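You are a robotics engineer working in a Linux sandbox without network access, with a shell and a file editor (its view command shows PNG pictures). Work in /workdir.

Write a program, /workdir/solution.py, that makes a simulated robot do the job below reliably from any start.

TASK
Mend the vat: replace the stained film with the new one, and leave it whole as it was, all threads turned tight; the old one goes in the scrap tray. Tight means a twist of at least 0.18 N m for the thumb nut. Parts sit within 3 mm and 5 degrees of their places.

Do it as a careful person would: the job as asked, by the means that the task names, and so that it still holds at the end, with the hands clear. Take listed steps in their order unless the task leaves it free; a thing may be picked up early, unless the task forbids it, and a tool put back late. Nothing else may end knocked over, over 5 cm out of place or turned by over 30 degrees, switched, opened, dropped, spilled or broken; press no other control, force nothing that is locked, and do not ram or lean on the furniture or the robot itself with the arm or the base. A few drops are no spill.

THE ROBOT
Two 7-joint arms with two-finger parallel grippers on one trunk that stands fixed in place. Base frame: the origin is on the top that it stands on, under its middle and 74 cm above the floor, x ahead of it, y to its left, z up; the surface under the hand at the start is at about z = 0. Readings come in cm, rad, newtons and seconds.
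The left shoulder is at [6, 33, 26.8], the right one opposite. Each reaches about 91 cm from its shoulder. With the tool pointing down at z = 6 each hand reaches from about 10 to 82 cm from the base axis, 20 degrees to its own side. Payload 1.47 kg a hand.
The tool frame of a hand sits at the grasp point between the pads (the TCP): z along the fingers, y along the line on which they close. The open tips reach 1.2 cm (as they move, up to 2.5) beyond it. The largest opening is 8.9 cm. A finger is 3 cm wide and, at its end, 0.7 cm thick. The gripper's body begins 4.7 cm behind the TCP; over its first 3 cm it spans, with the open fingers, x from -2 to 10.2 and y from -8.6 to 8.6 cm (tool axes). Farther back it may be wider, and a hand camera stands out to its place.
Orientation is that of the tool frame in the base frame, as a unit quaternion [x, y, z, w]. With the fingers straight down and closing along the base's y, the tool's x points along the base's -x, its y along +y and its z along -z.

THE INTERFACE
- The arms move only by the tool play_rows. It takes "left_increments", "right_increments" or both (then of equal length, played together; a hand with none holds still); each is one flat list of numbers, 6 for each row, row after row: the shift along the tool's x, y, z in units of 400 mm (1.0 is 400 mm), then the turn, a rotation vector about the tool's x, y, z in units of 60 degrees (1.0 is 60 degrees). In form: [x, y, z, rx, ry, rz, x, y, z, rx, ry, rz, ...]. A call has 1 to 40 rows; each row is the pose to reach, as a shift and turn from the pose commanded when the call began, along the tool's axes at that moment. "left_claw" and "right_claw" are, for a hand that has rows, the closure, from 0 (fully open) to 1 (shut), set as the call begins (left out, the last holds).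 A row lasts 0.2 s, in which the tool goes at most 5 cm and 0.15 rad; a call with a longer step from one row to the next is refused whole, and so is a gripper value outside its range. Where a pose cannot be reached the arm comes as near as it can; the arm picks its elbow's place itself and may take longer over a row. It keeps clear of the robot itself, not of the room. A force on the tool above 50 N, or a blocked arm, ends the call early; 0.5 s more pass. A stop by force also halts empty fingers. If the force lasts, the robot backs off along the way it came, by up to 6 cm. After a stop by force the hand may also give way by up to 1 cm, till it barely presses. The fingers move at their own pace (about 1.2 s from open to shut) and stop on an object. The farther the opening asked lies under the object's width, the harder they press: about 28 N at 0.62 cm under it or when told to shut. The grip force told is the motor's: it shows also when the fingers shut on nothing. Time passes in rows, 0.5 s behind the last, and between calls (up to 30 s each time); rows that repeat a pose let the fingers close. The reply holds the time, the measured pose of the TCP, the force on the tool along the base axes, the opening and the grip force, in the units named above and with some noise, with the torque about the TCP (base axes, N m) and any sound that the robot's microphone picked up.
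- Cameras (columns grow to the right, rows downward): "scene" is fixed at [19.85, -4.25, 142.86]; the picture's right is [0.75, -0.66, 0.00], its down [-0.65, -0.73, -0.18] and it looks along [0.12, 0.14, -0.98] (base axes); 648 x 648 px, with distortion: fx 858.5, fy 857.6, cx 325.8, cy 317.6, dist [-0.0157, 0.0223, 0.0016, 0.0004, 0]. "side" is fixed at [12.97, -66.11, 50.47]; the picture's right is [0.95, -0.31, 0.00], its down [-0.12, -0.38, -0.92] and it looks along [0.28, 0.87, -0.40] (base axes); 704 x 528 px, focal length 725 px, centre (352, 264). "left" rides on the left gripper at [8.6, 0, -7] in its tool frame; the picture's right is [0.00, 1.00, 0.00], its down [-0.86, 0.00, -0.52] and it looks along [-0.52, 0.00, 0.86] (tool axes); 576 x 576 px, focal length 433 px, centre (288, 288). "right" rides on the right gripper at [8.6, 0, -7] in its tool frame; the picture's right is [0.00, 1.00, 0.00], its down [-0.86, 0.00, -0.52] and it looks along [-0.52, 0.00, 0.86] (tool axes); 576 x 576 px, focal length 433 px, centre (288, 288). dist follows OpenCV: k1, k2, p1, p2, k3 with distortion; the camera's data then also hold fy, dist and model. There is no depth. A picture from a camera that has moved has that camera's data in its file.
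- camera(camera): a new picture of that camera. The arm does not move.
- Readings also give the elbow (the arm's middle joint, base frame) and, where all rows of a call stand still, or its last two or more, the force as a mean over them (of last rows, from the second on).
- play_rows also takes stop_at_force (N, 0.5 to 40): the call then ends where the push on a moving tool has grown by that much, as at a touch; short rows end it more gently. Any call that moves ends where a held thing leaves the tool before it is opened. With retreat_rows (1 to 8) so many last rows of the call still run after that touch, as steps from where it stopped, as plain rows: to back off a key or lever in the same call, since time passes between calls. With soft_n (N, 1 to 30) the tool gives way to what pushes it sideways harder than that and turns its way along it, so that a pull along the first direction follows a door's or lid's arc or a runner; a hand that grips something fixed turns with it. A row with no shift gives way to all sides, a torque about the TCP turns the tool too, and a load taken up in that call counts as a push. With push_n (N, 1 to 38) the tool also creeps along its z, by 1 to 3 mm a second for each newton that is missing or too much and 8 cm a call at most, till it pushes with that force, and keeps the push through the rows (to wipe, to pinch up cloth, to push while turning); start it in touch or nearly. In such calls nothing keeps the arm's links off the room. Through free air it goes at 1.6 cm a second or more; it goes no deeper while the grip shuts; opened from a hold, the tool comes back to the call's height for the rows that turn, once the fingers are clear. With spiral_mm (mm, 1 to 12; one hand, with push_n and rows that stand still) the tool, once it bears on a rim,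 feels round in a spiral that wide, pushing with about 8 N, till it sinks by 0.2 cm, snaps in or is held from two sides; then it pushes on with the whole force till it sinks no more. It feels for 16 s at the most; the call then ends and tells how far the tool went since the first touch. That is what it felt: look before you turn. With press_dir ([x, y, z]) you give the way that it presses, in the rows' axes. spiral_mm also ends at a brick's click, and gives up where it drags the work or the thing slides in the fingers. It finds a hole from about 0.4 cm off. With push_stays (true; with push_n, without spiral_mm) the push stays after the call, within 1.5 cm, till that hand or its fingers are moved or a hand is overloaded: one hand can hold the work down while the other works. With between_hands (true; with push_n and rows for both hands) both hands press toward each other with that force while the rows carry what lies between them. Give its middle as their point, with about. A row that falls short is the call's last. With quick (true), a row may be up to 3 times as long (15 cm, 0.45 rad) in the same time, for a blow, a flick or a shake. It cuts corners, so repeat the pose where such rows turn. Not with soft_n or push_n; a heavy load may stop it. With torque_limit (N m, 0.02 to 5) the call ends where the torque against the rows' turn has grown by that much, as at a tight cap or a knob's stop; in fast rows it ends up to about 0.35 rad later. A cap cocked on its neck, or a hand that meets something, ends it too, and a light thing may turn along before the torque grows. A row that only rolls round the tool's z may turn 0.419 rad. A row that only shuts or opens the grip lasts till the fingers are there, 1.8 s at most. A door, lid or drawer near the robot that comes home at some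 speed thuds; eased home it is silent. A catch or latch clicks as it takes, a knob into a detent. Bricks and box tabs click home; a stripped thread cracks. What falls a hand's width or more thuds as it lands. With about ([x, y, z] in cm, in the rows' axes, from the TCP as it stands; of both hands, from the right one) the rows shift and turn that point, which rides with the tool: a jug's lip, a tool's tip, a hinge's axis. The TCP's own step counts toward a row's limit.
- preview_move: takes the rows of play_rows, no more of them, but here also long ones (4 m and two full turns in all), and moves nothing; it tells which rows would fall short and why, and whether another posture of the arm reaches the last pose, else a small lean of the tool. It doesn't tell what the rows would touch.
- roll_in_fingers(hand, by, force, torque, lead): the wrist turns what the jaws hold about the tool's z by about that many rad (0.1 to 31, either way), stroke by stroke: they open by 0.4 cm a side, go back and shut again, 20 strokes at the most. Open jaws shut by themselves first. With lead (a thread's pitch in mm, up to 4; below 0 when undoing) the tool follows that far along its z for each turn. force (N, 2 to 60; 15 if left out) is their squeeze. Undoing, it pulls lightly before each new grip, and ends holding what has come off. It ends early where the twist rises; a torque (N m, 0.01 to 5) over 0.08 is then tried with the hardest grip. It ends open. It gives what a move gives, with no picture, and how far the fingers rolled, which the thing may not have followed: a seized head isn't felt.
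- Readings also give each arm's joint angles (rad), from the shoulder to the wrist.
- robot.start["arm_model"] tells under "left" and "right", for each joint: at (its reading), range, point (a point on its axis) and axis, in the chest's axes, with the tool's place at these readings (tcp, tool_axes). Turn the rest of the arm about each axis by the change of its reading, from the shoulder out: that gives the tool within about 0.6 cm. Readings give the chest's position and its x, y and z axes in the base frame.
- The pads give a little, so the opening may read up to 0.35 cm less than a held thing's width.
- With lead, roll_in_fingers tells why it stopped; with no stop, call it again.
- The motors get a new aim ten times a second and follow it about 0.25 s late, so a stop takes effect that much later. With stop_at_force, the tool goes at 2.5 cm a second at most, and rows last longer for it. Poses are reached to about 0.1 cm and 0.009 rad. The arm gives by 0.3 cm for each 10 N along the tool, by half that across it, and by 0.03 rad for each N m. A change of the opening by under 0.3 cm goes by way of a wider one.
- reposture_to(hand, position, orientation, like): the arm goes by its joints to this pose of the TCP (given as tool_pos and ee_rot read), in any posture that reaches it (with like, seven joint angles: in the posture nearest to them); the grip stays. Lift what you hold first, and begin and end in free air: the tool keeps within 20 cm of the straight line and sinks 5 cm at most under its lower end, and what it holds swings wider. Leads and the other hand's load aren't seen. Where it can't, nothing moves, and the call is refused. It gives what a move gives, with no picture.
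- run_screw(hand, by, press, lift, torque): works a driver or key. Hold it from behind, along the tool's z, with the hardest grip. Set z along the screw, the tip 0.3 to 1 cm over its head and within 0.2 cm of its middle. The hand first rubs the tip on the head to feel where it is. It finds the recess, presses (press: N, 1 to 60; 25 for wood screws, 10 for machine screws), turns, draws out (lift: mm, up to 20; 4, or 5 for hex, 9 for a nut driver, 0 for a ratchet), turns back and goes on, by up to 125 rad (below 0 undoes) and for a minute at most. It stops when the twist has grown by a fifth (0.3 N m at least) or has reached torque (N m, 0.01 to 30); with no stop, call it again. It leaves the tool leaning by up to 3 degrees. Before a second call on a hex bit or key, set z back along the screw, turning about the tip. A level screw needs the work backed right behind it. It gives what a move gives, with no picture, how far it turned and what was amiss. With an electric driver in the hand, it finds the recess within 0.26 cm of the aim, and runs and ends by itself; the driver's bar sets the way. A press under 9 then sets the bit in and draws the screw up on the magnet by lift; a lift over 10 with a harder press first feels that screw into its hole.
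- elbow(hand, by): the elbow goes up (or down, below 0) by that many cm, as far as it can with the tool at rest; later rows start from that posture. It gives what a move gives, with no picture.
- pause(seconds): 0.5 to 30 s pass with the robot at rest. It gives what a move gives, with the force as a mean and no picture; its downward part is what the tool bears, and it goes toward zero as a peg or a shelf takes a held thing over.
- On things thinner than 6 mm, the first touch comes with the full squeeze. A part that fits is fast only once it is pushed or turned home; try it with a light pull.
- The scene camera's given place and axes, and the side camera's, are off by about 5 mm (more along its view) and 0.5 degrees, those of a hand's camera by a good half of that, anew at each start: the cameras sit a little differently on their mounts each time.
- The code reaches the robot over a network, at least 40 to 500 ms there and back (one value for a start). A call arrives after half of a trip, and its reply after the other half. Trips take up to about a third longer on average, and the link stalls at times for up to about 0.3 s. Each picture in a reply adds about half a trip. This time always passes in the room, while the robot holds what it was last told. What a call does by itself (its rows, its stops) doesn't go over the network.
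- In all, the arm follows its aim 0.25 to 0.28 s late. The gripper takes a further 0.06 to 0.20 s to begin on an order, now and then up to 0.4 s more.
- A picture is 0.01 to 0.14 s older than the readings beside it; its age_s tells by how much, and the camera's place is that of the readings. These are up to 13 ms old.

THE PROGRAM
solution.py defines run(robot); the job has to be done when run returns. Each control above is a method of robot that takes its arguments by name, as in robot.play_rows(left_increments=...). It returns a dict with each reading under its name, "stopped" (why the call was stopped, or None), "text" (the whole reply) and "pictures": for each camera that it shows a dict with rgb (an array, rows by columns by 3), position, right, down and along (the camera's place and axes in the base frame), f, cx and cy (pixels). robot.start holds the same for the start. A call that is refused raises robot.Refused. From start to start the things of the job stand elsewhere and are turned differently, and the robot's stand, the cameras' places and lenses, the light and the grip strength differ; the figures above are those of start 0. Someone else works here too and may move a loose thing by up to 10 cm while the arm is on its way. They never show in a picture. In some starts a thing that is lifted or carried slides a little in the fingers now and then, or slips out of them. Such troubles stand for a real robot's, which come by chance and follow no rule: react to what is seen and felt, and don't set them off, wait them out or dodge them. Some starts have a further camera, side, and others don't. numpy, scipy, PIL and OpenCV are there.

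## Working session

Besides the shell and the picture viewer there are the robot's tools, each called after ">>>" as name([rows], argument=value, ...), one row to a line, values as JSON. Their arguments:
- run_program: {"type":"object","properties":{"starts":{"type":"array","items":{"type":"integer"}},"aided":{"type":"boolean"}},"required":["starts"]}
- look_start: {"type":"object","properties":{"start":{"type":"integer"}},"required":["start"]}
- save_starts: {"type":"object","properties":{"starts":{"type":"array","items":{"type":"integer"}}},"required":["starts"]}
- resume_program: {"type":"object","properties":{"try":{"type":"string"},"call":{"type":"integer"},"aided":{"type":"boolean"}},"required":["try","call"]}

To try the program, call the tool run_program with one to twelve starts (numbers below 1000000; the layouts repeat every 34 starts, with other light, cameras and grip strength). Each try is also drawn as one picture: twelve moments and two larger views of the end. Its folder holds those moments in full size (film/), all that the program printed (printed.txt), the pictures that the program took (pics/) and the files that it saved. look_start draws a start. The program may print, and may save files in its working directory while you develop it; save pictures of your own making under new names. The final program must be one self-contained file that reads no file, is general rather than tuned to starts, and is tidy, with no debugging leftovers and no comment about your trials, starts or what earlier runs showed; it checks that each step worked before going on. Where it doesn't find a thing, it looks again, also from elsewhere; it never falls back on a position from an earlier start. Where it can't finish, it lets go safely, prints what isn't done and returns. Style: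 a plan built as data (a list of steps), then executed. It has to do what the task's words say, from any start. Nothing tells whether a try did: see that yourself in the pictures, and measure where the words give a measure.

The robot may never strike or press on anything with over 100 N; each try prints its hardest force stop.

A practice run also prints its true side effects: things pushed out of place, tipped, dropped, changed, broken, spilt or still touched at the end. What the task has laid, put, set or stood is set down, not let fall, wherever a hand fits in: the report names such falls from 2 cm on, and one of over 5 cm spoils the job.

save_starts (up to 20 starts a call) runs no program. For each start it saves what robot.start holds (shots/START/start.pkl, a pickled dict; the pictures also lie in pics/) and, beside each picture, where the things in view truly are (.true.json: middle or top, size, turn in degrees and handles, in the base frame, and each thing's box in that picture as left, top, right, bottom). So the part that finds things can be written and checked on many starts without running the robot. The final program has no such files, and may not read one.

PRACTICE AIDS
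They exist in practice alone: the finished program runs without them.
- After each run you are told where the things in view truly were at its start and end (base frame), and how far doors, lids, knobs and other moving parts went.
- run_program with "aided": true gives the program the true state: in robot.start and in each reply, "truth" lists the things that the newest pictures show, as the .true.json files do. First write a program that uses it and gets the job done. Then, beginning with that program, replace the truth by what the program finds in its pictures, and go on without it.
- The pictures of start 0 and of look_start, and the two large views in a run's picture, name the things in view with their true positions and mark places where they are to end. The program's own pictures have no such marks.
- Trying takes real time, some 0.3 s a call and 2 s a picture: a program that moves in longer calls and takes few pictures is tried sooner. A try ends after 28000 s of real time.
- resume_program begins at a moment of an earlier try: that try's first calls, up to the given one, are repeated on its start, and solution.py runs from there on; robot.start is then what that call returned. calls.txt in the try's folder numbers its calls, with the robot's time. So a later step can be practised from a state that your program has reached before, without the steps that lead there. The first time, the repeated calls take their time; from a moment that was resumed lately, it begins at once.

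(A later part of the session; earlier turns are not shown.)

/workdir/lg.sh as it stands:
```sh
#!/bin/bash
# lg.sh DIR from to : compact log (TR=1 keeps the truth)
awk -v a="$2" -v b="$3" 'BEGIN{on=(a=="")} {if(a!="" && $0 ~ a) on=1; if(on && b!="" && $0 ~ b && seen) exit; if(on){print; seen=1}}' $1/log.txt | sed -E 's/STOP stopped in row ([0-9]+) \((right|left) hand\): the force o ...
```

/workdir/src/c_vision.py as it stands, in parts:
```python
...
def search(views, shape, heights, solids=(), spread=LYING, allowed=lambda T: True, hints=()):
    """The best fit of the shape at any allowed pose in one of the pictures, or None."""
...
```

>>> run_program(starts=[147,148,149,150,151,152,153,154,155,156,157,158])

```text
start 147: the program ran to its end; ended at 786 s after 464 calls; force stops 0; side effects: none; picture: runs/034_start147/film.png
truly, at the start (base frame, cm): vat foot middle [21.3, -6.9, 2.5], turned -143.0 degrees; new film middle [24.9, -34.5, 0.5], turned -1.0 degrees; seal frame middle [21.3, -6.9, 2.2], turned -143.0 degrees; vat wall middle [21.3, -6.9, 4.0], turned -143.0 degrees; thumb nut middle [28.4, -1.5, 5.3], turned -143.0 degrees; thumb nut middle [14.1, -12.4, 5.3], turned -143.0 degrees; stained film middle [21.3, -6.9, 1.4], turned -143.0 degrees; scrap tray top [34.6, 14.5, 0.4], turned 0.0 degrees; scrap tray middle [34.6, 14.5, 1.3], turned 0.0 degrees; vat leaflet middle [57.5, -22.6, 13.3], turned -72.0 degrees
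truly, at the end (base frame, cm): vat foot middle [21.2, -7.0, 2.5], turned -142.0 degrees; new film middle [21.3, -6.9, 1.3], turned 38.0 degrees; seal frame middle [21.3, -7.0, 2.2], turned -142.0 degrees; vat wall middle [21.3, -6.9, 4.0], turned -142.0 degrees; thumb nut middle [28.3, -1.5, 5.3], turned 151.0 degrees; thumb nut middle [14.1, -12.5, 5.3], turned -166.0 degrees; stained film middle [34.3, 15.5, 0.9], turned 180.0 degrees; scrap tray top [34.6, 14.5, 0.4], turned 0.0 degrees; vent cap middle [28.3, 52.0, 1.3], turned -90.0 degrees; battery pack middle [18.8, 52.0, 1.1], turned -101.0 degrees; towing post middle [25.6, -55.5, 1.4], turned -86.0 degrees; life raft middle [33.1, -55.5, 1.1], turned -92.0 degrees; bollard middle [25.6, -62.5, 1.0], turned -102.0 degrees; charcoal cartridge middle [36.8, 58.0, 2.9], turned -90.0 degrees; smoke stack middle [33.1, -62.5, 2.0], turned -81.0 degrees; crane post middle [25.6, -69.5, 2.2], turned -101.0 degrees
put on the wall: the wall has moved
The vat is mended.

start 148: the program ran to its end; ended at 804 s after 462 calls; force stops 0; side effects: none; picture: runs/034_start148/film.png
truly, at the start (base frame, cm): vat foot middle [23.7, -9.4, 2.5], turned -50.0 degrees; new film middle [39.5, -41.1, 0.5], turned -4.0 degrees; seal frame middle [23.7, -9.4, 2.2], turned -50.0 degrees; vat wall middle [23.7, -9.4, 4.0], turned -50.0 degrees; thumb nut middle [17.9, -2.5, 5.3], turned -50.0 degrees; thumb nut middle [29.4, -16.3, 5.3], turned -50.0 degrees; stained film middle [23.7, -9.4, 1.4], turned -50.0 degrees; scrap tray top [34.6, 14.5, 0.4], turned 0.0 degrees; scrap tray middle [34.6, 14.5, 1.3], turned 0.0 degrees; vat leaflet middle [62.5, -6.6, 13.3], turned -91.0 degrees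; radar scanner middle [39.4, -54.5, 0.8], turned -93.0 degrees; life raft middle [33.1, -55.5, 1.1], turned -92.0 degrees
truly, at the end (base frame, cm): vat foot middle [23.6, -9.4, 2.5], turned -50.0 degrees; new film middle [23.6, -9.4, 1.3], turned 130.0 degrees; seal frame middle [23.6, -9.4, 2.2], turned -50.0 degrees; vat wall middle [23.6, -9.4, 4.0], turned -50.0 degrees; thumb nut middle [17.8, -2.5, 5.3], turned -1.0 degrees; thumb nut middle [29.3, -16.3, 5.3], turned -109.0 degrees; stained film middle [34.2, 15.4, 0.9], turned 180.0 degrees; scrap tray top [34.6, 14.5, 0.4], turned 0.0 degrees; vent cap middle [28.3, 52.0, 1.3], turned -90.0 degrees; battery pack middle [18.8, 52.0, 1.1], turned -101.0 degrees; towing post middle [25.6, -55.5, 1.4], turned -86.0 degrees; life raft middle [33.1, -55.5, 1.1], turned -92.0 degrees; bollard middle [25.6, -62.5, 1.0], turned -102.0 degrees; charcoal cartridge middle [36.8, 58.0, 2.9], turned -90.0 degrees; radar scanner middle [39.4, -54.5, 0.8], turned -93.0 degrees; filter chassis middle [26.8, 73.0, 1.1], turned -90.0 degrees
put on the wall: the fingers did not close on the wall
The vat is mended.

start 149: the program ran to its end; ended at 833 s after 453 calls; force stops 0; side effects: none; picture: runs/034_start149/film.png
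truly, at the start (base frame, cm): vat foot middle [18.2, 0.6, 2.5], turned -110.0 degrees; new film middle [20.0, -17.5, 0.5], turned -14.0 degrees; seal frame middle [18.2, 0.6, 2.2], turned -110.0 degrees; vat wall middle [18.2, 0.6, 4.0], turned -110.0 degrees; thumb nut middle [21.2, 9.1, 5.3], turned -110.0 degrees; thumb nut middle [15.1, -7.8, 5.3], turned -110.0 degrees; stained film middle [18.2, 0.6, 1.4], turned -110.0 degrees; scrap tray top [34.6, 34.5, 0.4], turned 0.0 degrees; vat leaflet middle [51.3, -3.9, 13.3], turned -94.0 degrees; scrap tray middle [34.6, 34.5, 1.3], turned 0.0 degrees; radar scanner middle [39.4, -34.5, 0.8], turned -93.0 degrees
truly, at the end (base frame, cm): vat foot middle [18.2, 0.5, 2.5], turned -110.0 degrees; new film middle [18.2, 0.5, 1.3], turned -110.0 degrees; seal frame middle [18.1, 0.5, 2.2], turned -110.0 degrees; vat wall middle [18.2, 0.5, 4.0], turned -110.0 degrees; thumb nut middle [21.2, 9.0, 5.3], turned -146.0 degrees; thumb nut middle [15.1, -8.0, 5.3], turned -161.0 degrees; stained film middle [34.3, 33.4, 0.9], turned 0.0 degrees; scrap tray top [34.6, 34.5, 0.4], turned 0.0 degrees; crane post middle [25.6, -49.5, 2.2], turned -101.0 degrees; bollard middle [25.6, -42.5, 1.0], turned -102.0 degrees; anchor windlass middle [33.1, -49.5, 1.2], turned -89.0 degrees; smoke stack middle [33.1, -42.5, 2.0], turned -81.0 degrees; mast middle [39.6, -51.5, 2.6], turned -88.0 degrees; towing post middle [25.6, -35.5, 1.4], turned -86.0 degrees; tug hull middle [30.1, -74.0, 3.7], turned -90.0 degrees; crane jib middle [39.7, -42.7, 1.2], turned -92.0 degrees
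The vat is mended.

start 150: the program ran to its end; ended at 807 s after 445 calls; force stops 0; side effects: none; picture: runs/034_start150/film.png
truly, at the start (base frame, cm): vat foot middle [31.1, -17.7, 2.5], turned -113.0 degrees; new film middle [25.7, -33.1, 0.5], turned -19.0 degrees; seal frame middle [31.1, -17.7, 2.2], turned -113.0 degrees; vat wall middle [31.1, -17.7, 4.0], turned -113.0 degrees; thumb nut middle [34.5, -9.4, 5.3], turned -113.0 degrees; thumb nut middle [27.6, -26.0, 5.3], turned -113.0 degrees; stained film middle [31.1, -17.7, 1.4], turned -113.0 degrees; scrap tray top [34.6, 9.5, 0.4], turned 0.0 degrees; vat leaflet middle [59.2, -24.5, 13.3], turned -99.0 degrees; radar scanner middle [39.4, -59.5, 0.8], turned -93.0 degrees; scrap tray middle [34.6, 9.5, 1.3], turned 0.0 degrees; deckhouse middle [47.1, -68.0, 1.7], turned -91.0 degrees
truly, at the end (base frame, cm): vat foot middle [31.1, -17.7, 2.5], turned -113.0 degrees; new film middle [31.1, -17.7, 1.3], turned 67.0 degrees; seal frame middle [31.1, -17.7, 2.2], turned -113.0 degrees; vat wall middle [31.1, -17.6, 4.0], turned -113.0 degrees; thumb nut middle [34.5, -9.4, 5.3], turned -167.0 degrees; thumb nut middle [27.6, -26.0, 5.3], turned -90.0 degrees; stained film middle [34.6, 8.6, 0.9], turned -180.0 degrees; scrap tray top [34.6, 9.5, 0.4], turned 0.0 degrees; towing post middle [25.6, -60.5, 1.4], turned -86.0 degrees; charcoal cartridge middle [36.8, 53.0, 2.9], turned -90.0 degrees; life raft middle [33.1, -60.5, 1.1], turned -92.0 degrees; radar scanner middle [39.4, -59.5, 0.8], turned -93.0 degrees; deckhouse middle [47.1, -68.0, 1.7], turned -91.0 degrees; filter leaflet middle [56.7, 68.0, 13.3], turned -90.0 degrees
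The vat is mended.

start 151: the program ran to its end; ended at 952 s after 550 calls; force stops 0; side effects: none; picture: runs/034_start151/film.png
truly, at the start (base frame, cm): vat foot middle [18.3, -15.2, 2.5], turned -112.0 degrees; new film middle [23.8, -28.8, 0.5], turned 27.0 degrees; seal frame middle [18.3, -15.2, 2.2], turned -112.0 degrees; vat wall middle [18.3, -15.2, 4.0], turned -112.0 degrees; thumb nut middle [21.7, -6.8, 5.3], turned -112.0 degrees; thumb nut middle [14.9, -23.5, 5.3], turned -112.0 degrees; stained film middle [18.3, -15.2, 1.4], turned -112.0 degrees; scrap tray top [34.6, 24.5, 0.4], turned 0.0 degrees; vat leaflet middle [55.2, -11.8, 13.3], turned -86.0 degrees; radar scanner middle [39.4, -44.5, 0.8], turned -93.0 degrees; life raft middle [33.1, -45.5, 1.1], turned -92.0 degrees; scrap tray middle [34.6, 24.5, 1.3], turned 0.0 degrees; deckhouse middle [47.1, -53.0, 1.7], turned -91.0 degrees; smoke stack middle [33.1, -52.5, 2.0], turned -81.0 degrees; crane jib middle [39.7, -52.7, 1.2], turned -92.0 degrees; towing post middle [25.6, -45.5, 1.4], turned -86.0 degrees
truly, at the end (base frame, cm): vat foot middle [18.4, -15.1, 2.5], turned -113.0 degrees; new film middle [18.4, -15.0, 1.3], turned -113.0 degrees; seal frame middle [18.4, -15.1, 2.2], turned -113.0 degrees; vat wall middle [18.4, -15.1, 4.0], turned -113.0 degrees; thumb nut middle [21.9, -6.8, 5.3], turned -13.0 degrees; thumb nut middle [14.9, -23.4, 5.3], turned -122.0 degrees; stained film middle [34.4, 23.3, 0.9], turned 0.0 degrees; scrap tray top [34.6, 24.5, 0.4], turned 0.0 degrees; crane post middle [25.6, -59.5, 2.2], turned -101.0 degrees; bollard middle [25.6, -52.5, 1.0], turned -102.0 degrees; towing post middle [25.6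, -45.5, 1.4], turned -86.0 degrees; smoke stack middle [33.1, -52.5, 2.0], turned -81.0 degrees; life raft middle [33.1, -45.5, 1.1], turned -92.0 degrees; anchor windlass middle [33.1, -59.5, 1.2], turned -89.0 degrees; crane jib middle [39.7, -52.7, 1.2], turned -92.0 degrees; mast middle [39.6, -61.5, 2.6], turned -88.0 degrees
take off the seal: the left hand did not arrive: stopped in row 8 (left hand): the held thing left the tool; the commanded pose is now the measured one
put on the seal: the left hand did not arrive: stopped in row 8 (left hand): the held thing left the tool; the commanded pose is now the measured one
screw on the second nut: the left hand did not arrive: it fell short
tighten the second nut: the left hand did not arrive: it fell short
The vat is mended.

start 152: the program ran to its end; ended at 948 s after 477 calls; force stops 0; side effects: none; picture: runs/034_start152/film.png
truly, at the start (base frame, cm): vat foot middle [14.4, -8.7, 2.5], turned -93.0 degrees; new film middle [25.8, -29.8, 0.5], turned -11.0 degrees; seal frame middle [14.4, -8.7, 2.2], turned -93.0 degrees; vat wall middle [14.4, -8.7, 4.0], turned -93.0 degrees; thumb nut middle [14.9, 0.2, 5.3], turned -93.0 degrees; thumb nut middle [13.8, -17.7, 5.3], turned -93.0 degrees; stained film middle [14.4, -8.7, 1.4], turned -93.0 degrees; scrap tray top [34.6, 19.5, 0.4], turned 0.0 degrees; vat leaflet middle [58.1, -16.9, 13.3], turned -102.0 degrees; scrap tray middle [34.6, 19.5, 1.3], turned 0.0 degrees; radar scanner middle [39.4, -49.5, 0.8], turned -93.0 degrees; life raft middle [33.1, -50.5, 1.1], turned -92.0 degrees
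truly, at the end (base frame, cm): vat foot middle [14.4, -8.7, 2.5], turned -93.0 degrees; new film middle [14.4, -8.7, 1.3], turned 87.0 degrees; seal frame middle [14.4, -8.7, 2.2], turned -93.0 degrees; vat wall middle [14.4, -8.7, 4.0], turned -93.0 degrees; thumb nut middle [14.8, 0.3, 5.3], turned -81.0 degrees; thumb nut middle [13.9, -17.7, 5.3], turned 55.0 degrees; stained film middle [34.3, 20.5, 0.9], turned -180.0 degrees; scrap tray top [34.6, 19.5, 0.4], turned 0.0 degrees; vent cap middle [28.3, 57.0, 1.3], turned -90.0 degrees; towing post middle [25.6, -50.5, 1.4], turned -86.0 degrees; bollard middle [25.6, -57.5, 1.0], turned -102.0 degrees; smoke stack middle [33.1, -57.5, 2.0], turned -81.0 degrees; crane post middle [25.6, -64.5, 2.2], turned -101.0 degrees; life raft middle [33.1, -50.5, 1.1], turned -92.0 degrees; charcoal cartridge middle [36.8, 63.0, 2.9], turned -90.0 degrees; anchor windlass middle [33.1, -64.5, 1.2], turned -89.0 degrees
The vat is mended.

start 153: the program ran to its end; ended at 645 s after 314 calls; force stops 0; side effects: none; picture: runs/034_start153/film.png
truly, at the start (base frame, cm): vat foot middle [21.6, -10.1, 2.5], turned -51.0 degrees; new film middle [39.1, -36.4, 0.5], turned -5.0 degrees; seal frame middle [21.6, -10.1, 2.2], turned -51.0 degrees; vat wall middle [21.6, -10.1, 4.0], turned -51.0 degrees; thumb nut middle [15.9, -3.1, 5.3], turned -51.0 degrees; thumb nut middle [27.3, -17.1, 5.3], turned -51.0 degrees; stained film middle [21.6, -10.1, 1.4], turned -51.0 degrees; scrap tray top [34.6, 14.5, 0.4], turned 0.0 degrees; vat leaflet middle [62.8, -22.7, 13.3], turned -92.0 degrees; scrap tray middle [34.6, 14.5, 1.3], turned 0.0 degrees; radar scanner middle [39.4, -54.5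, 0.8], turned -93.0 degrees; life raft middle [33.1, -55.5, 1.1], turned -92.0 degrees
truly, at the end (base frame, cm): vat foot middle [21.8, -10.1, 2.5], turned -51.0 degrees; new film middle [21.9, -10.1, 1.4], turned 129.0 degrees; seal frame middle [21.9, -10.1, 2.3], turned -51.0 degrees; vat wall middle [21.8, -10.1, 4.0], turned -51.0 degrees; thumb nut middle [11.5, -3.6, 1.2], turned 127.0 degrees; thumb nut middle [28.9, -25.0, 1.8], turned -168.0 degrees; stained film middle [34.2, 15.4, 0.9], turned -179.0 degrees; scrap tray top [34.6, 14.5, 0.4], turned 0.0 degrees; battery pack middle [18.8, 52.0, 1.1], turned -101.0 degrees; vent cap middle [28.3, 52.0, 1.3], turned -90.0 degrees; towing post middle [25.6, -55.5, 1.4], turned -86.0 degrees; life raft middle [33.1, -55.5, 1.1], turned -92.0 degrees; bollard middle [25.6, -62.5, 1.0], turned -102.0 degrees; charcoal cartridge middle [36.8, 58.0, 2.9], turned -90.0 degrees; radar scanner middle [39.4, -54.5, 0.8], turned -93.0 degrees; filter chassis middle [26.8, 73.0, 1.1], turned -90.0 degrees
screw on the first nut: the fingers did not close on the first nut
screw on the first nut: no hand can stand the first nut up
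screw on the first nut: no hand can stand the first nut up
screw on the first nut: no hand can stand the first nut up
screw on the first nut: no hand can stand the first nut up
screw on the first nut: no hand can stand the first nut up
screw on the first nut: no hand can stand the first nut up
screw on the first nut: no hand can stand the first nut up
Not done: screw on the first nut; screw on the second nut; tighten the second nut; tighten the first nut; put the vat back in its place; look at the scrap tray again; look at the stained film again; see that the stained film is in the tray; look over the mended vat; take the hands away

start 154: the program ran to its end; ended at 856 s after 472 calls; force stops 0; side effects: none; picture: runs/034_start154/film.png
truly, at the start (base frame, cm): vat foot middle [21.6, -17.4, 2.5], turned -71.0 degrees; new film middle [38.9, -33.2, 0.5], turned -5.0 degrees; seal frame middle [21.6, -17.4, 2.2], turned -71.0 degrees; vat wall middle [21.6, -17.4, 4.0], turned -71.0 degrees; thumb nut middle [18.7, -8.9, 5.3], turned -71.0 degrees; thumb nut middle [24.5, -25.9, 5.3], turned -71.0 degrees; stained film middle [21.6, -17.4, 1.4], turned -71.0 degrees; scrap tray top [29.3, 11.5, 0.4], turned -23.0 degrees; vat leaflet middle [58.4, 2.8, 13.3], turned -83.0 degrees; scrap tray middle [29.3, 11.5, 1.3], turned -23.0 degrees; deckhouse middle [47.1, -53.0, 1.7], turned -91.0 degrees; radar scanner middle [39.4, -44.5, 0.8], turned -93.0 degrees; smoke stack middle [33.1, -52.5, 2.0], turned -81.0 degrees; crane jib middle [39.7, -52.7, 1.2], turned -92.0 degrees; life raft middle [33.1, -45.5, 1.1], turned -92.0 degrees; mast middle [39.6, -61.5, 2.6], turned -88.0 degrees
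truly, at the end (base frame, cm): vat foot middle [21.5, -17.4, 2.5], turned -72.0 degrees; new film middle [21.5, -17.4, 1.3], turned -72.0 degrees; seal frame middle [21.6, -17.4, 2.2], turned -72.0 degrees; vat wall middle [21.5, -17.4, 4.0], turned -72.0 degrees; thumb nut middle [18.7, -8.8, 5.3], turned -65.0 degrees; thumb nut middle [24.4, -25.9, 5.3], turned 76.0 degrees; stained film middle [28.7, 10.4, 0.9], turned -23.0 degrees; scrap tray top [29.3, 11.5, 0.4], turned -23.0 degrees; crane post middle [25.6, -59.5, 2.2], turned -101.0 degrees; bollard middle [25.6, -52.5, 1.0], turned -102.0 degrees; towing post middle [25.6, -45.5, 1.4], turned -86.0 degrees; smoke stack middle [33.1, -52.5, 2.0], turned -81.0 degrees; vent cap middle [28.3, 62.0, 1.3], turned -90.0 degrees; life raft middle [33.1, -45.5, 1.1], turned -92.0 degrees; anchor windlass middle [33.1, -59.5, 1.2], turned -89.0 degrees; crane jib middle [39.7, -52.7, 1.2], turned -92.0 degrees
The vat is mended.

start 155: the program ran to its end; ended at 819 s after 462 calls; force stops 0; side effects: none; picture: runs/034_start155/film.png
truly, at the start (base frame, cm): vat foot middle [30.9, -20.1, 2.5], turned -77.0 degrees; new film middle [38.3, -41.8, 0.5], turned -20.0 degrees; seal frame middle [30.9, -20.1, 2.2], turned -77.0 degrees; vat wall middle [30.9, -20.1, 4.0], turned -77.0 degrees; thumb nut middle [28.8, -11.3, 5.3], turned -77.0 degrees; thumb nut middle [32.9, -28.8, 5.3], turned -77.0 degrees; stained film middle [30.9, -20.1, 1.4], turned -77.0 degrees; scrap tray top [34.6, 14.5, 0.4], turned 0.0 degrees; vat leaflet middle [62.5, -12.9, 13.3], turned -92.0 degrees; scrap tray middle [34.6, 14.5, 1.3], turned 0.0 degrees; radar scanner middle [39.4, -54.5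, 0.8], turned -93.0 degrees; life raft middle [33.1, -55.5, 1.1], turned -92.0 degrees; towing post middle [25.6, -55.5, 1.4], turned -86.0 degrees
truly, at the end (base frame, cm): vat foot middle [30.9, -20.1, 2.5], turned -77.0 degrees; new film middle [30.9, -20.1, 1.3], turned 103.0 degrees; seal frame middle [30.9, -20.1, 2.2], turned -77.0 degrees; vat wall middle [31.0, -20.1, 4.0], turned -77.0 degrees; thumb nut middle [28.9, -11.3, 5.3], turned -55.0 degrees; thumb nut middle [32.9, -28.9, 5.3], turned 125.0 degrees; stained film middle [34.4, 15.7, 0.9], turned -179.0 degrees; scrap tray top [34.6, 14.5, 0.4], turned 0.0 degrees; towing post middle [25.6, -55.5, 1.4], turned -86.0 degrees; life raft middle [33.1, -55.5, 1.1], turned -92.0 degrees; bollard middle [25.6, -62.5, 1.0], turned -102.0 degrees; smoke stack middle [33.1, -62.5, 2.0], turned -81.0 degrees; crane post middle [25.6, -69.5, 2.2], turned -101.0 degrees; radar scanner middle [39.4, -54.5, 0.8], turned -93.0 degrees; anchor windlass middle [33.1, -69.5, 1.2], turned -89.0 degrees; crane jib middle [39.7, -62.7, 1.2], turned -92.0 degrees
lay the stained film in the scrap tray: the stained film has left the fingers
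The vat is mended.

start 156: the program ran to its end; ended at 934 s after 478 calls; force stops 0; side effects: none; picture: runs/034_start156/film.png
truly, at the start (base frame, cm): vat foot middle [29.1, -20.1, 2.5], turned -121.0 degrees; new film middle [22.2, -41.9, 0.5], turned 7.0 degrees; seal frame middle [29.1, -20.1, 2.2], turned -121.0 degrees; vat wall middle [29.1, -20.1, 4.0], turned -121.0 degrees; thumb nut middle [33.8, -12.4, 5.3], turned -121.0 degrees; thumb nut middle [24.5, -27.8, 5.3], turned -121.0 degrees; stained film middle [29.1, -20.1, 1.4], turned -121.0 degrees; scrap tray top [34.6, 14.5, 0.4], turned 0.0 degrees; radar scanner middle [39.4, -54.5, 0.8], turned -93.0 degrees; vat leaflet middle [57.6, -22.9, 13.3], turned -99.0 degrees; life raft middle [33.1, -55.5, 1.1], turned -92.0 degrees; deckhouse middle [47.1, -63.0, 1.7], turned -91.0 degrees; crane jib middle [39.7, -62.7, 1.2], turned -92.0 degrees; smoke stack middle [33.1, -62.5, 2.0], turned -81.0 degrees; towing post middle [25.6, -55.5, 1.4], turned -86.0 degrees; scrap tray middle [34.6, 14.5, 1.3], turned 0.0 degrees
truly, at the end (base frame, cm): vat foot middle [29.1, -20.2, 2.5], turned -121.0 degrees; new film middle [29.1, -20.2, 1.3], turned 58.0 degrees; seal frame middle [29.1, -20.2, 2.2], turned -122.0 degrees; vat wall middle [29.1, -20.2, 4.0], turned -121.0 degrees; thumb nut middle [33.8, -12.6, 5.3], turned 77.0 degrees; thumb nut middle [24.4, -27.9, 5.3], turned -101.0 degrees; stained film middle [34.3, 15.5, 0.9], turned -180.0 degrees; scrap tray top [34.8, 14.5, 0.4], turned 0.0 degrees; battery pack middle [18.8, 52.0, 1.1], turned -101.0 degrees; vent cap middle [28.3, 52.0, 1.3], turned -90.0 degrees; towing post middle [25.6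, -55.5, 1.4], turned -86.0 degrees; charcoal cartridge middle [36.8, 58.0, 2.9], turned -90.0 degrees; life raft middle [33.1, -55.5, 1.1], turned -92.0 degrees; bollard middle [25.6, -62.5, 1.0], turned -102.0 degrees; smoke stack middle [33.1, -62.5, 2.0], turned -81.0 degrees; radar scanner middle [39.4, -54.5, 0.8], turned -93.0 degrees
The vat is mended.

start 157: the program ran to its end; ended at 913 s after 475 calls; force stops 0; side effects: none; picture: runs/034_start157/film.png
truly, at the start (base frame, cm): vat foot middle [33.2, 9.5, 2.5], turned -141.0 degrees; new film middle [22.7, -16.1, 0.5], turned -10.0 degrees; seal frame middle [33.2, 9.5, 2.2], turned -141.0 degrees; vat wall middle [33.2, 9.5, 4.0], turned -141.0 degrees; thumb nut middle [40.2, 15.2, 5.3], turned -141.0 degrees; thumb nut middle [26.2, 3.8, 5.3], turned -141.0 degrees; stained film middle [33.2, 9.5, 1.4], turned -141.0 degrees; scrap tray top [34.6, 34.5, 0.4], turned 0.0 degrees; vat leaflet middle [58.7, -0.7, 13.3], turned -84.0 degrees; scrap tray middle [34.6, 34.5, 1.3], turned 0.0 degrees; vent cap middle [28.3, 72.0, 1.3], turned -90.0 degrees; charcoal cartridge middle [36.8, 78.0, 2.9], turned -90.0 degrees
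truly, at the end (base frame, cm): vat foot middle [33.2, 9.4, 2.5], turned -141.0 degrees; new film middle [33.1, 9.4, 1.3], turned 39.0 degrees; seal frame middle [33.1, 9.4, 2.2], turned -141.0 degrees; vat wall middle [33.2, 9.4, 4.0], turned -141.0 degrees; thumb nut middle [40.1, 15.1, 5.3], turned -170.0 degrees; thumb nut middle [26.2, 3.7, 5.3], turned 22.0 degrees; stained film middle [34.3, 35.5, 0.9], turned 180.0 degrees; scrap tray top [34.6, 34.5, 0.4], turned 0.0 degrees; crane post middle [25.6, -49.5, 2.2], turned -101.0 degrees; bollard middle [25.6, -42.5, 1.0], turned -102.0 degrees; anchor windlass middle [33.1, -49.5, 1.2], turned -89.0 degrees; smoke stack middle [33.1, -42.5, 2.0], turned -81.0 degrees; mast middle [39.6, -51.5, 2.6], turned -88.0 degrees; towing post middle [25.6, -35.5, 1.4], turned -86.0 degrees; vent cap middle [28.3, 72.0, 1.3], turned -90.0 degrees; tug hull middle [30.1, -74.0, 3.7], turned -90.0 degrees
The vat is mended.

start 158: the program ran to its end; ended at 864 s after 503 calls; force stops 0; side effects: none; picture: runs/034_start158/film.png
truly, at the start (base frame, cm): vat foot middle [18.4, -10.9, 2.5], turned -76.0 degrees; new film middle [23.4, -37.5, 0.5], turned -13.0 degrees; seal frame middle [18.4, -10.9, 2.2], turned -76.0 degrees; vat wall middle [18.4, -10.9, 4.0], turned -76.0 degrees; thumb nut middle [16.3, -2.2, 5.3], turned -76.0 degrees; thumb nut middle [20.5, -19.7, 5.3], turned -76.0 degrees; stained film middle [18.4, -10.9, 1.4], turned -76.0 degrees; scrap tray top [29.6, 14.5, 0.4], turned 0.0 degrees; vat leaflet middle [57.7, -18.9, 13.3], turned -91.0 degrees; scrap tray middle [29.6, 14.5, 1.3], turned 0.0 degrees; radar scanner middle [34.4, -54.5, 0.8], turned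 -93.0 degrees; life raft middle [28.1, -55.5, 1.1], turned -92.0 degrees; deckhouse middle [42.1, -63.0, 1.7], turned -91.0 degrees; crane jib middle [34.7, -62.7, 1.2], turned -92.0 degrees; towing post middle [20.6, -55.5, 1.4], turned -86.0 degrees; smoke stack middle [28.1, -62.5, 2.0], turned -81.0 degrees
truly, at the end (base frame, cm): vat foot middle [18.4, -10.8, 2.5], turned -76.0 degrees; new film middle [18.4, -10.8, 1.3], turned 104.0 degrees; seal frame middle [18.4, -10.8, 2.2], turned -76.0 degrees; vat wall middle [18.4, -10.8, 4.0], turned -76.0 degrees; thumb nut middle [16.3, -2.0, 5.3], turned 5.0 degrees; thumb nut middle [20.5, -19.5, 5.3], turned 69.0 degrees; stained film middle [29.3, 15.5, 0.9], turned 180.0 degrees; scrap tray top [29.6, 14.5, 0.4], turned 0.0 degrees; vent cap middle [23.3, 52.0, 1.3], turned -90.0 degrees; towing post middle [20.6, -55.5, 1.4], turned -86.0 degrees; charcoal cartridge middle [31.8, 58.0, 2.9], turned -90.0 degrees; life raft middle [28.1, -55.5, 1.1], turned -92.0 degrees; battery pack middle [13.8, 52.0, 1.1], turned -101.0 degrees; smoke stack middle [28.1, -62.5, 2.0], turned -81.0 degrees; bollard middle [20.6, -62.5, 1.0], turned -102.0 degrees; radar scanner middle [34.4, -54.5, 0.8], turned -93.0 degrees
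screw on the first nut: the vat did not get to its place
The vat is mended.
```

```bash
cd /workdir && cp -r src src_034; W=190 ./lg.sh runs/034_start153 "STEP screw on the first nut" "" | head -48; grep -n "booked\|first nut" runs/034_start153/log.txt | head -20 | cut -c1-220
```

```text
STEP screw on the first nut
sweep first nut 22.63 right [-2.9,2.9]
601.1 r play11 claw=0.55 p [16.23,5.91,13.98] psi 67.16 tilt 0.5 F [0.0,-0.4,0.2] T [0.03,0.01,0.01] op 3.96/0 J [1.6,-0.3,-0.0,0.2]
[pic 44 right]
sight first nut <16.03 5.94 0.00 y67.5 t0.0> m0.89 n117 c0.87
search <16.03 5.94 0.00 y-0.0 t0.0> m0.89 n116 c0.87
603.5 r play2  p [16.04,5.93,10.6] psi 67.73 tilt 0.3 F [0.0,0.1,-1.3] T [-0.02,0.0,0.04] op 3.96/0 J [1.6,-0.3,-0.0,0.1]
608.2 r play19 force=4.0 p [15.97,6.1,4.99] psi 67.73 tilt 0.3 F [-0.1,0.7,0.2] T [0.01,0.02,0.02] op 3.96/0 J [1.6,-0.2,0.1,0.1]
609.5 r play2  p [15.96,5.97,4.8] psi 67.16 tilt 0.2 F [0.5,-0.4,0.4] T [0.0,0.04,0.0] op 3.96/0 J [1.6,-0.2,0.1,0.1]
610.7 r play2  p [16.08,5.96,4.8] psi 67.16 tilt 0.2 F [-0.1,-0.2,0.0] T [0.02,-0.01,0.0] op 3.96/0 J [1.6,-0.2,0.1,0.1]
612.1 r play1 claw=0.82 p [16.06,5.94,4.79] psi 67.57 tilt 0.3 F [1.0,-0.6,-0.8] T [0.0,-0.01,-0.01] op 1.56/0 J [1.6,-0.2,0.1,0.1]
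TROUBLE the fingers did not close on the first nut
613.6 r play1 claw=0.68 p [16.06,5.94,4.79] psi 67.57 tilt 0.3 F [0.0,-0.2,-0.9] T [-0.03,0.0,-0.03] op 2.83/0 J [1.6,-0.2,0.1,0.1]
617.4 r play15 force=15.0 p [16.12,5.93,11.98] psi 67.57 tilt 0.2 F [-0.1,-0.4,0.1] T [0.01,-0.02,0.0] op 2.83/0 J [1.6,-0.2,-0.0,0.2]
620.0 r play6 claw=0.0 p [15.6,4.53,25.81] psi 75.20 tilt 25.8 F [-0.6,-0.1,0.3] T [-0.01,-0.04,0.02] op 8.89/0 J [1.6,-0.2,-0.2,0.2]
[pic 45 right]
sight first nut <16.03 5.94 0.00 y67.5 t0.0> m0.00 n110 c0.03
search <10.52 -5.06 0.68 y61.2 t75.4> m0.92 n149 c0.91
sweep first nut 22.63 right [-2.9,2.9]
stand up <10.52 -5.06 0.68 y61.2 t75.4> [inf,inf,inf,inf] 128 41
TROUBLE no hand can stand the first nut up
622.6 r play1 claw=0.0 p [15.6,4.54,25.8] psi 75.15 tilt 25.7 F [-0.3,-0.3,-0.9] T [-0.03,-0.02,0.02] op 8.89/0 J [1.6,-0.2,-0.2,0.2]
623.7 r play1 force=15.0 p [15.6,4.54,25.8] psi 75.15 tilt 25.7 F [-0.5,0.0,0.4] T [-0.01,0.02,0.02] op 8.89/0 J [1.6,-0.2,-0.2,0.2]
sweep first nut 22.63 right [-2.9,2.9]
stand up <10.52 -5.06 0.68 y61.2 t75.4> [inf,inf,inf,inf] 128 41
TROUBLE no hand can stand the first nut up
624.8 r play1 claw=0.0 p [15.6,4.54,25.8] psi 75.15 tilt 25.7 F [-0.3,0.4,-0.6] T [0.02,-0.03,-0.02] op 8.89/0 J [1.6,-0.2,-0.2,0.2]
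625.9 r play1 force=15.0 p [15.6,4.54,25.8] psi 75.15 tilt 25.7 F [-0.7,0.2,0.2] T [0.0,-0.02,0.01] op 8.89/0 J [1.6,-0.2,-0.2,0.2]
sweep first nut 22.63 right [-2.9,2.9]
stand up <10.52 -5.06 0.68 y61.2 t75.4> [inf,inf,inf,inf] 128 41
TROUBLE no hand can stand the first nut up
627.1 r play1 claw=0.0 p [15.6,4.54,25.8] psi 75.15 tilt 25.7 F [0.0,0.3,0.1] T [0.03,0.01,0.0] op 8.89/0 J [1.6,-0.2,-0.2,0.2]
628.1 r play1 force=15.0 p [15.6,4.54,25.8] psi 75.15 tilt 25.7 F [-0.6,-0.6,0.2] T [-0.04,-0.01,0.03] op 8.89/0 J [1.6,-0.2,-0.2,0.2]
sweep first nut 22.63 right [-2.9,2.9]
stand up <10.52 -5.06 0.68 y61.2 t75.4> [inf,inf,inf,inf] 128 41
TROUBLE no hand can stand the first nut up
629.3 r play1 claw=0.0 p [15.6,4.54,25.8] psi 75.15 tilt 25.7 F [0.2,-0.1,-0.4] T [0.0,-0.02,-0.02] op 8.89/0 J [1.6,-0.2,-0.2,0.2]
630.4 r play1 force=15.0 p [15.6,4.54,25.8] psi 75.15 tilt 25.7 F [-0.1,0.2,0.3] T [0.0,0.0,0.01] op 8.89/0 J [1.6,-0.2,-0.2,0.2]
sweep first nut 22.63 right [-2.9,2.9]
stand up <10.52 -5.06 0.68 y61.2 t75.4> [inf,inf,inf,inf] 128 41
TROUBLE no hand can stand the first nut up
631.5 r play1 claw=0.0 p [15.6,4.54,25.8] psi 75.15 tilt 25.7 F [-0.3,0.5,0.1] T [-0.01,0.02,0.01] op 8.89/0 J [1.6,-0.2,-0.2,0.2]
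632.5 r play1 force=15.0 p [15.6,4.54,25.8] psi 75.15 tilt 25.7 F [0.4,-0.2,-0.4] T [-0.01,-0.02,0.04] op 8.89/0 J [1.6,-0.2,-0.2,0.2]
sweep first nut 22.63 right [-2.9,2.9]
stand up <10.52 -5.06 0.68 y61.2 t75.4> [inf,inf,inf,inf] 128 41
TROUBLE no hand can stand the first nut up
633.7 r play1 claw=0.0 p [15.6,4.54,25.8] psi 75.15 tilt 25.7 F [0.5,-0.4,0.6] T [-0.02,-0.02,0.04] op 8.89/0 J [1.6,-0.2,-0.2,0.2]
634.8 r play1 force=15.0 p [15.6,4.54,25.8] psi 75.15 tilt 25.7 F [0.2,0.3,-0.4] T [0.0,0.02,0.0] op 8.89/0 J [1.6,-0.2,-0.2,0.2]
18:STEP take off the first nut
19:booked {wall <39.00 -9.00 0.00 y120.0 t0.0>, seal <28.00 32.00 0.00 y0.0 t0.0>, first nut <16.00 6.00 0.00 y0.0 t0.0>, second nut <29.00 -25.00 0.00 y0.0 t0.0>}
20:sweep first nut 47.66 right [-2.9, 2.9]
66:held first nut <16.04 -3.24 6.45 y61.4 t0.8> m0.89 n124 c0.84 (0.02 0.06 0.01 | 0.01 -0.31 0.00)
70:held first nut <16.13 6.27 3.93 y67.6 t0.6> m0.88 n128 c0.85 (0.05 -0.01 -0.09 | -0.06 -0.32 -0.00)
76:sight first nut <16.01 5.93 0.00 y67.5 t0.0> m0.90 n119 c0.89
299:STEP screw on the first nut
300:sweep first nut 22.63 right [-2.9, 2.9]
303:sight first nut <16.03 5.94 0.00 y67.5 t0.0> m0.89 n117 c0.87
310:TROUBLE the fingers did not close on the first nut
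315:sight first nut <16.03 5.94 0.00 y67.5 t0.0> m0.00 n110 c0.03
317:sweep first nut 22.63 right [-2.9, 2.9]
319:TROUBLE no hand can stand the first nut up
322:sweep first nut 22.63 right [-2.9, 2.9]
324:TROUBLE no hand can stand the first nut up
327:sweep first nut 22.63 right [-2.9, 2.9]
329:TROUBLE no hand can stand the first nut up
332:sweep first nut 22.63 right [-2.9, 2.9]
334:TROUBLE no hand can stand the first nut up
337:sweep first nut 22.63 right [-2.9, 2.9]
```

View /workdir/runs/034_start153/film.png

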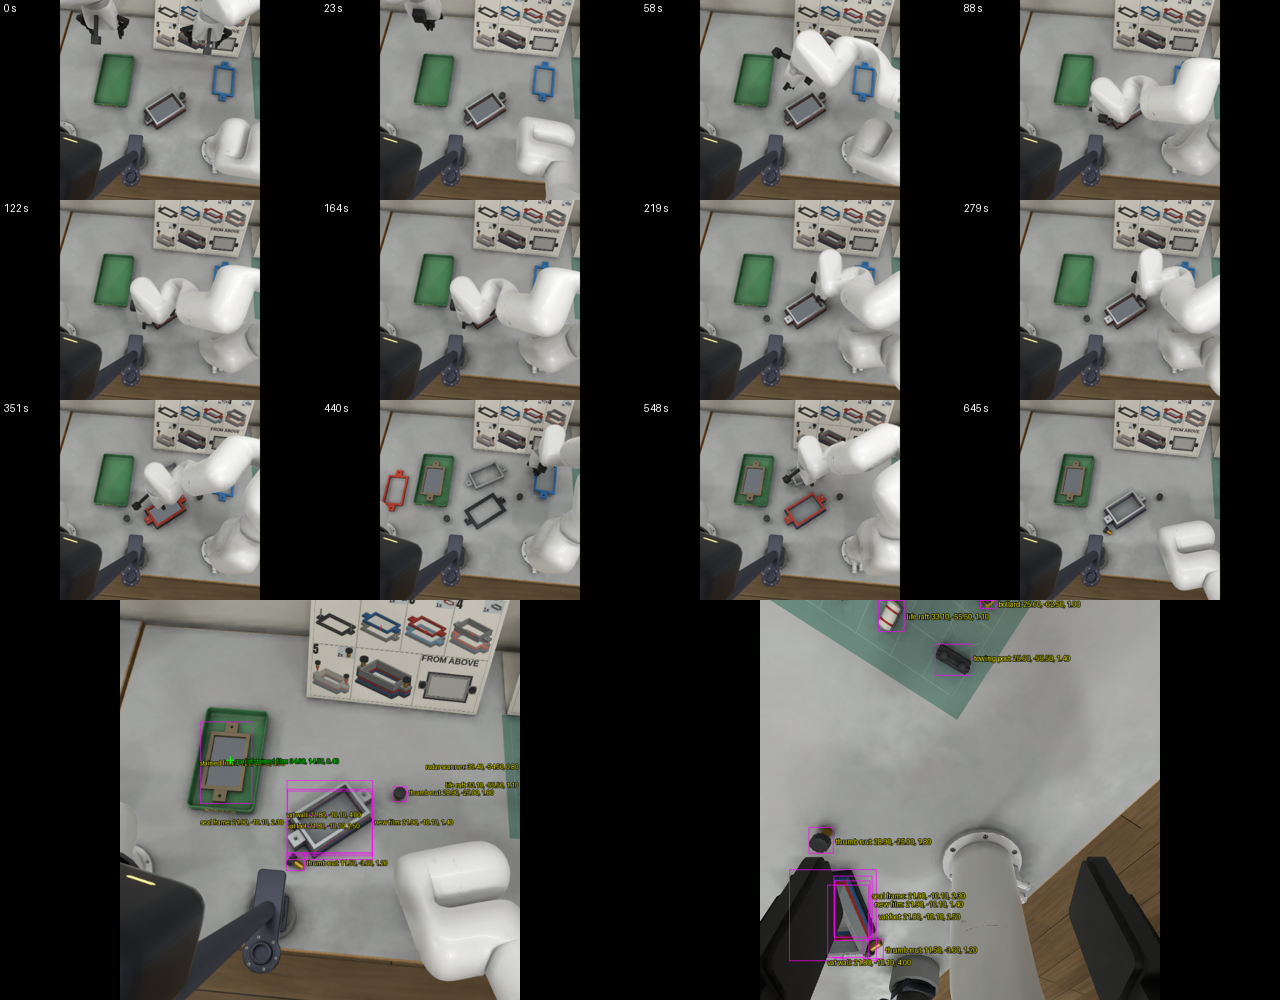

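```bash
cd /workdir && cat > t30.py <<'E'
import glob,re,numpy as np
for d in sorted(glob.glob('runs/0[23][0-9]_start*')):
    if int(d[5:8])<26: continue
    try: L=open(d+'/log.txt').read().split('\n')
    except: continue
    for i,l in enumerate(L):
        m=re.match(r'TROUBLE the (?:fingers did not close on the (.*)|(.*) has moved|(.*) is not where it was|(?:left|right) hand met something)',l)
        if not m: continue
        name=next((g for g in m.groups() if g),None)
        pv=lambda s:[float(x) for x in re.search(r'<(\S+) (\S+) (\S+) y(\S+) t(\S+)>',s).groups()]
        idx=[k for k in range(i) if L[k].startswith('sight ')]
        if name is None: name=re.match(r'sight (.*?) <',L[idx[-1]]).group(1)
        if not any(L[k].startswith('sight '+name) for k in idx[-1:]): name='foot'
        idx=[k for k in idx if L[k].startswith('sight '+name)]
        a=pv(L[idx[-1]])
        nx=[k for k in range(i,len(L)) if L[k].startswith('sight '+name)]
        if not nx: continue
        k=nx[0]; b=pv(L[k+1]) if L[k+1].startswith('  search <') else pv(L[k])
        print(d[5:],l[8:50].ljust(42),name.ljust(11),a[:2],'->',b[:2],'d %.1f dyaw %.0f tilt %.0f'%(np.hypot(a[0]-b[0],a[1]-b[1]),(b[3]-a[3]+90)%180-90,b[4]))
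E
python3 t30.py; ls shots | head -40 | tr '\n' ' '; ls t*.py | tr '\n' ' '; grep -l "arm_model\|start.pkl" t*.py
```

```text
026_start0 the fingers did not close on the second nu second nut  [19.13, 8.98] -> [13.51, 8.27] d 5.7 dyaw 68 tilt 0
026_start1 the fingers did not close on the first nut first nut   [35.94, 0.05] -> [39.14, -13.03] d 13.5 dyaw -45 tilt 0
026_start1 the first nut has moved                    first nut   [39.37, -13.11] -> [37.99, -16.56] d 3.7 dyaw 20 tilt 75
026_start1 the right hand met something on its way do second nut  [16.24, 9.94] -> [16.32, 10.0] d 0.1 dyaw -1 tilt 75
026_start1 the right hand met something on its way do second nut  [16.23, 9.98] -> [16.35, 9.98] d 0.1 dyaw -0 tilt 75
026_start1 the right hand met something on its way do second nut  [16.23, 9.96] -> [16.33, 9.98] d 0.1 dyaw -1 tilt 75
026_start1 the right hand met something on its way do second nut  [16.23, 9.95] -> [16.34, 9.98] d 0.1 dyaw -1 tilt 75
026_start1 the right hand met something on its way do second nut  [16.23, 9.98] -> [16.34, 9.98] d 0.1 dyaw -1 tilt 75
026_start1 the right hand met something on its way do second nut  [16.23, 9.95] -> [16.35, 9.99] d 0.1 dyaw -1 tilt 75
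026_start1 the right hand met something on its way do second nut  [16.28, 9.96] -> [16.35, 9.97] d 0.1 dyaw -1 tilt 75
026_start2 the first nut has moved                    first nut   [39.03, 0.02] -> [39.08, -0.69] d 0.7 dyaw 26 tilt 75
026_start9 the fingers did not close on the first nut first nut   [21.09, 9.87] -> [26.29, 11.38] d 5.4 dyaw 54 tilt 0
027_start1 the fingers did not close on the second nu second nut  [33.06, -17.96] -> [38.69, -16.11] d 5.9 dyaw -82 tilt 180
027_start1 the second nut has moved                   second nut  [33.68, -4.04] -> [31.86, -5.27] d 2.2 dyaw -1 tilt 75
027_start1 the first nut has moved                    first nut   [36.22, -14.53] -> [35.84, -16.71] d 2.2 dyaw -5 tilt 75
027_start12 the second nut has moved                   second nut  [32.05, -1.24] -> [31.38, -3.75] d 2.6 dyaw -1 tilt 75
027_start9 the first nut has moved                    first nut   [41.07, -2.25] -> [40.33, -4.4] d 2.3 dyaw 2 tilt 75
027_start9 the first nut has moved                    first nut   [42.21, -5.35] -> [41.15, -7.4] d 2.3 dyaw 2 tilt 75
028_start12 the second nut has moved                   second nut  [30.54, 1.93] -> [29.24, 2.36] d 1.4 dyaw -3 tilt 75
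028_start12 the right hand met something on its way do second nut  [29.28, 2.4] -> [13.43, 7.03] d 16.5 dyaw 22 tilt 0
028_start12 the second nut is not where it was         second nut  [11.87, 3.05] -> [11.46, 1.99] d 1.1 dyaw -0 tilt 75
028_start12 the first nut has moved                    first nut   [45.03, -33.13] -> [45.8, -34.72] d 1.8 dyaw -10 tilt 93
028_start3 the right hand met something on its way do first nut   [37.41, -35.66] -> [37.72, -35.79] d 0.3 dyaw -76 tilt 180
028_start3 the first nut has moved                    first nut   [40.86, -25.55] -> [41.13, -27.77] d 2.2 dyaw -2 tilt 75
028_start3 the first nut has moved                    first nut   [31.2, -29.51] -> [30.68, -26.98] d 2.6 dyaw -10 tilt 75
028_start3 the second nut has moved                   second nut  [35.29, -35.42] -> [34.39, -36.52] d 1.4 dyaw -11 tilt 75
028_start3 the second nut has moved                   second nut  [34.6, -36.61] -> [34.71, -37.04] d 0.4 dyaw 5 tilt 93
029_start102 the fingers did not close on the first nut first nut   [30.75, 8.16] -> [36.18, 12.88] d 7.2 dyaw 45 tilt 0
029_start103 the fingers did not close on the second nu second nut  [32.07, -17.96] -> [30.47, -25.71] d 7.9 dyaw -22 tilt 0
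029_start104 the tray has moved                         tray        [34.28, 14.41] -> [34.39, 15.84] d 1.4 dyaw -1 tilt 0
029_start104 the right hand met something on its way do stained film [36.51, 12.73] -> [36.55, 12.75] d 0.0 dyaw 0 tilt 1
029_start106 the right hand met something on its way do foot        [18.3, -7.43] -> [18.25, -7.42] d 0.1 dyaw 0 tilt 0
029_start106 the right hand met something on its way do new film    [29.72, -30.26] -> [22.92, -29.51] d 6.8 dyaw -1 tilt 0
029_start106 the foot has moved                         foot        [18.25, -7.43] -> [15.66, -7.32] d 2.6 dyaw -17 tilt 0
029_start107 the right hand met something on its way do new film    [21.79, -18.9] -> [13.56, -14.77] d 9.2 dyaw -1 tilt 0
029_start110 the foot is not where it was               foot        [22.82, -10.38] -> [22.83, -10.42] d 0.0 dyaw 0 tilt 0
029_start110 the foot is not where it was               foot        [22.7, -10.66] -> [22.68, -10.68] d 0.0 dyaw 0 tilt 0
029_start110 the right hand met something on its way do foot        [22.68, -10.68] -> [22.59, -14.92] d 4.2 dyaw 8 tilt 0
029_start110 the foot is not where it was               foot        [22.54, -10.83] -> [22.66, -15.0] d 4.2 dyaw 8 tilt 0
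029_start110 the foot is not where it was               foot        [22.66, -15.17] -> [22.43, -19.22] d 4.1 dyaw 14 tilt 0
030_start106 the foot is not where it was               foot        [21.02, -10.19] -> [19.16, -8.23] d 2.7 dyaw 23 tilt 0
030_start110 the foot has moved                         foot        [23.1, -10.39] -> [26.47, -8.88] d 3.7 dyaw 24 tilt 0
030_start110 the foot has moved                         foot        [26.68, -8.7] -> [28.38, -7.44] d 2.1 dyaw -0 tilt 0
030_start110 the foot has moved                         foot        [28.47, -7.7] -> [31.32, -6.52] d 3.1 dyaw 0 tilt 0
030_start110 the right hand met something on its way do tray        [24.46, 14.48] -> [24.75, 14.66] d 0.3 dyaw 0 tilt 0
030_start114 the tray has moved                         tray        [34.13, 14.4] -> [34.72, 14.17] d 0.6 dyaw -1 tilt 0
030_start114 the tray has moved                         tray        [34.13, 14.35] -> [34.6, 15.15] d 0.9 dyaw -1 tilt 0
030_start114 the tray has moved                         tray        [34.2, 15.51] -> [34.65, 15.1] d 0.6 dyaw -0 tilt 0
030_start116 the foot has moved                         foot        [30.83, -17.57] -> [29.17, -17.21] d 1.7 dyaw 13 tilt 0
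030_start116 the tray has moved                         tray        [34.33, 9.44] -> [34.49, 9.38] d 0.2 dyaw 0 tilt 0
030_start117 the foot has moved                         foot        [21.99, -5.21] -> [20.36, -4.58] d 1.7 dyaw 12 tilt 0
030_start121 the right hand met something on its way do new film    [38.22, -41.85] -> [46.69, -41.99] d 8.5 dyaw 4 tilt 0
030_start123 the second nut has moved                   second nut  [27.0, -6.05] -> [30.85, -9.56] d 5.2 dyaw -45 tilt 0
032_start126 the fingers did not close on the seal      seal        [28.01, 37.1] -> [32.6, 42.93] d 7.4 dyaw 0 tilt 0
032_start127 the wall is not where it was               wall        [38.15, -8.85] -> [42.39, -6.87] d 4.7 dyaw 4 tilt 0
032_start131 the fingers did not close on the second nu second nut  [40.08, 6.01] -> [39.21, -1.76] d 7.8 dyaw -45 tilt 0
032_start135 the right hand met something on its way do seal        [28.0, 32.09] -> [35.92, 33.58] d 8.1 dyaw 0 tilt 0
033_start139 the fingers did not close on the second nu second nut  [10.99, 8.97] -> [4.26, 10.89] d 7.0 dyaw -90 tilt 0
033_start142 the stained film is not where it was       stained film [21.46, -3.0] -> [22.02, -2.15] d 1.0 dyaw -1 tilt 14
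033_start142 the right hand met something on its way do stained film [21.91, -3.3] -> [23.35, -2.12] d 1.9 dyaw -4 tilt 6
033_start146 the wall has moved                         wall        [37.91, -19.08] -> [39.11, -21.8] d 3.0 dyaw 0 tilt 0
034_start147 the wall has moved                         wall        [30.8, -19.74] -> [34.09, -20.47] d 3.4 dyaw 1 tilt 0
034_start148 the fingers did not close on the wall      wall        [26.87, -28.01] -> [30.64, -35.72] d 8.6 dyaw 23 tilt 0
034_start153 the fingers did not close on the first nut first nut   [16.03, 5.94] -> [10.52, -5.06] d 12.3 dyaw -6 tilt 75
0 1 10 11 12 13 14 15 16 17 18 19 2 20 21 22 23 24 25 26 27 28 29 3 30 31 32 33 34 35 36 37 38 39 4 5 6 7 8 9 t1.py t10.py t11.py t12.py t13.py t14.py t15.py t16.py t17.py t18.py t19.py t2.py t20.py t21.py t22.py t23.py t24.py t25.py t26.py t27.py t28.py t29.py t3.py t30.py t4.py t5.py t6.py t7.py t8.py t9.py t11.py
t4.py
```

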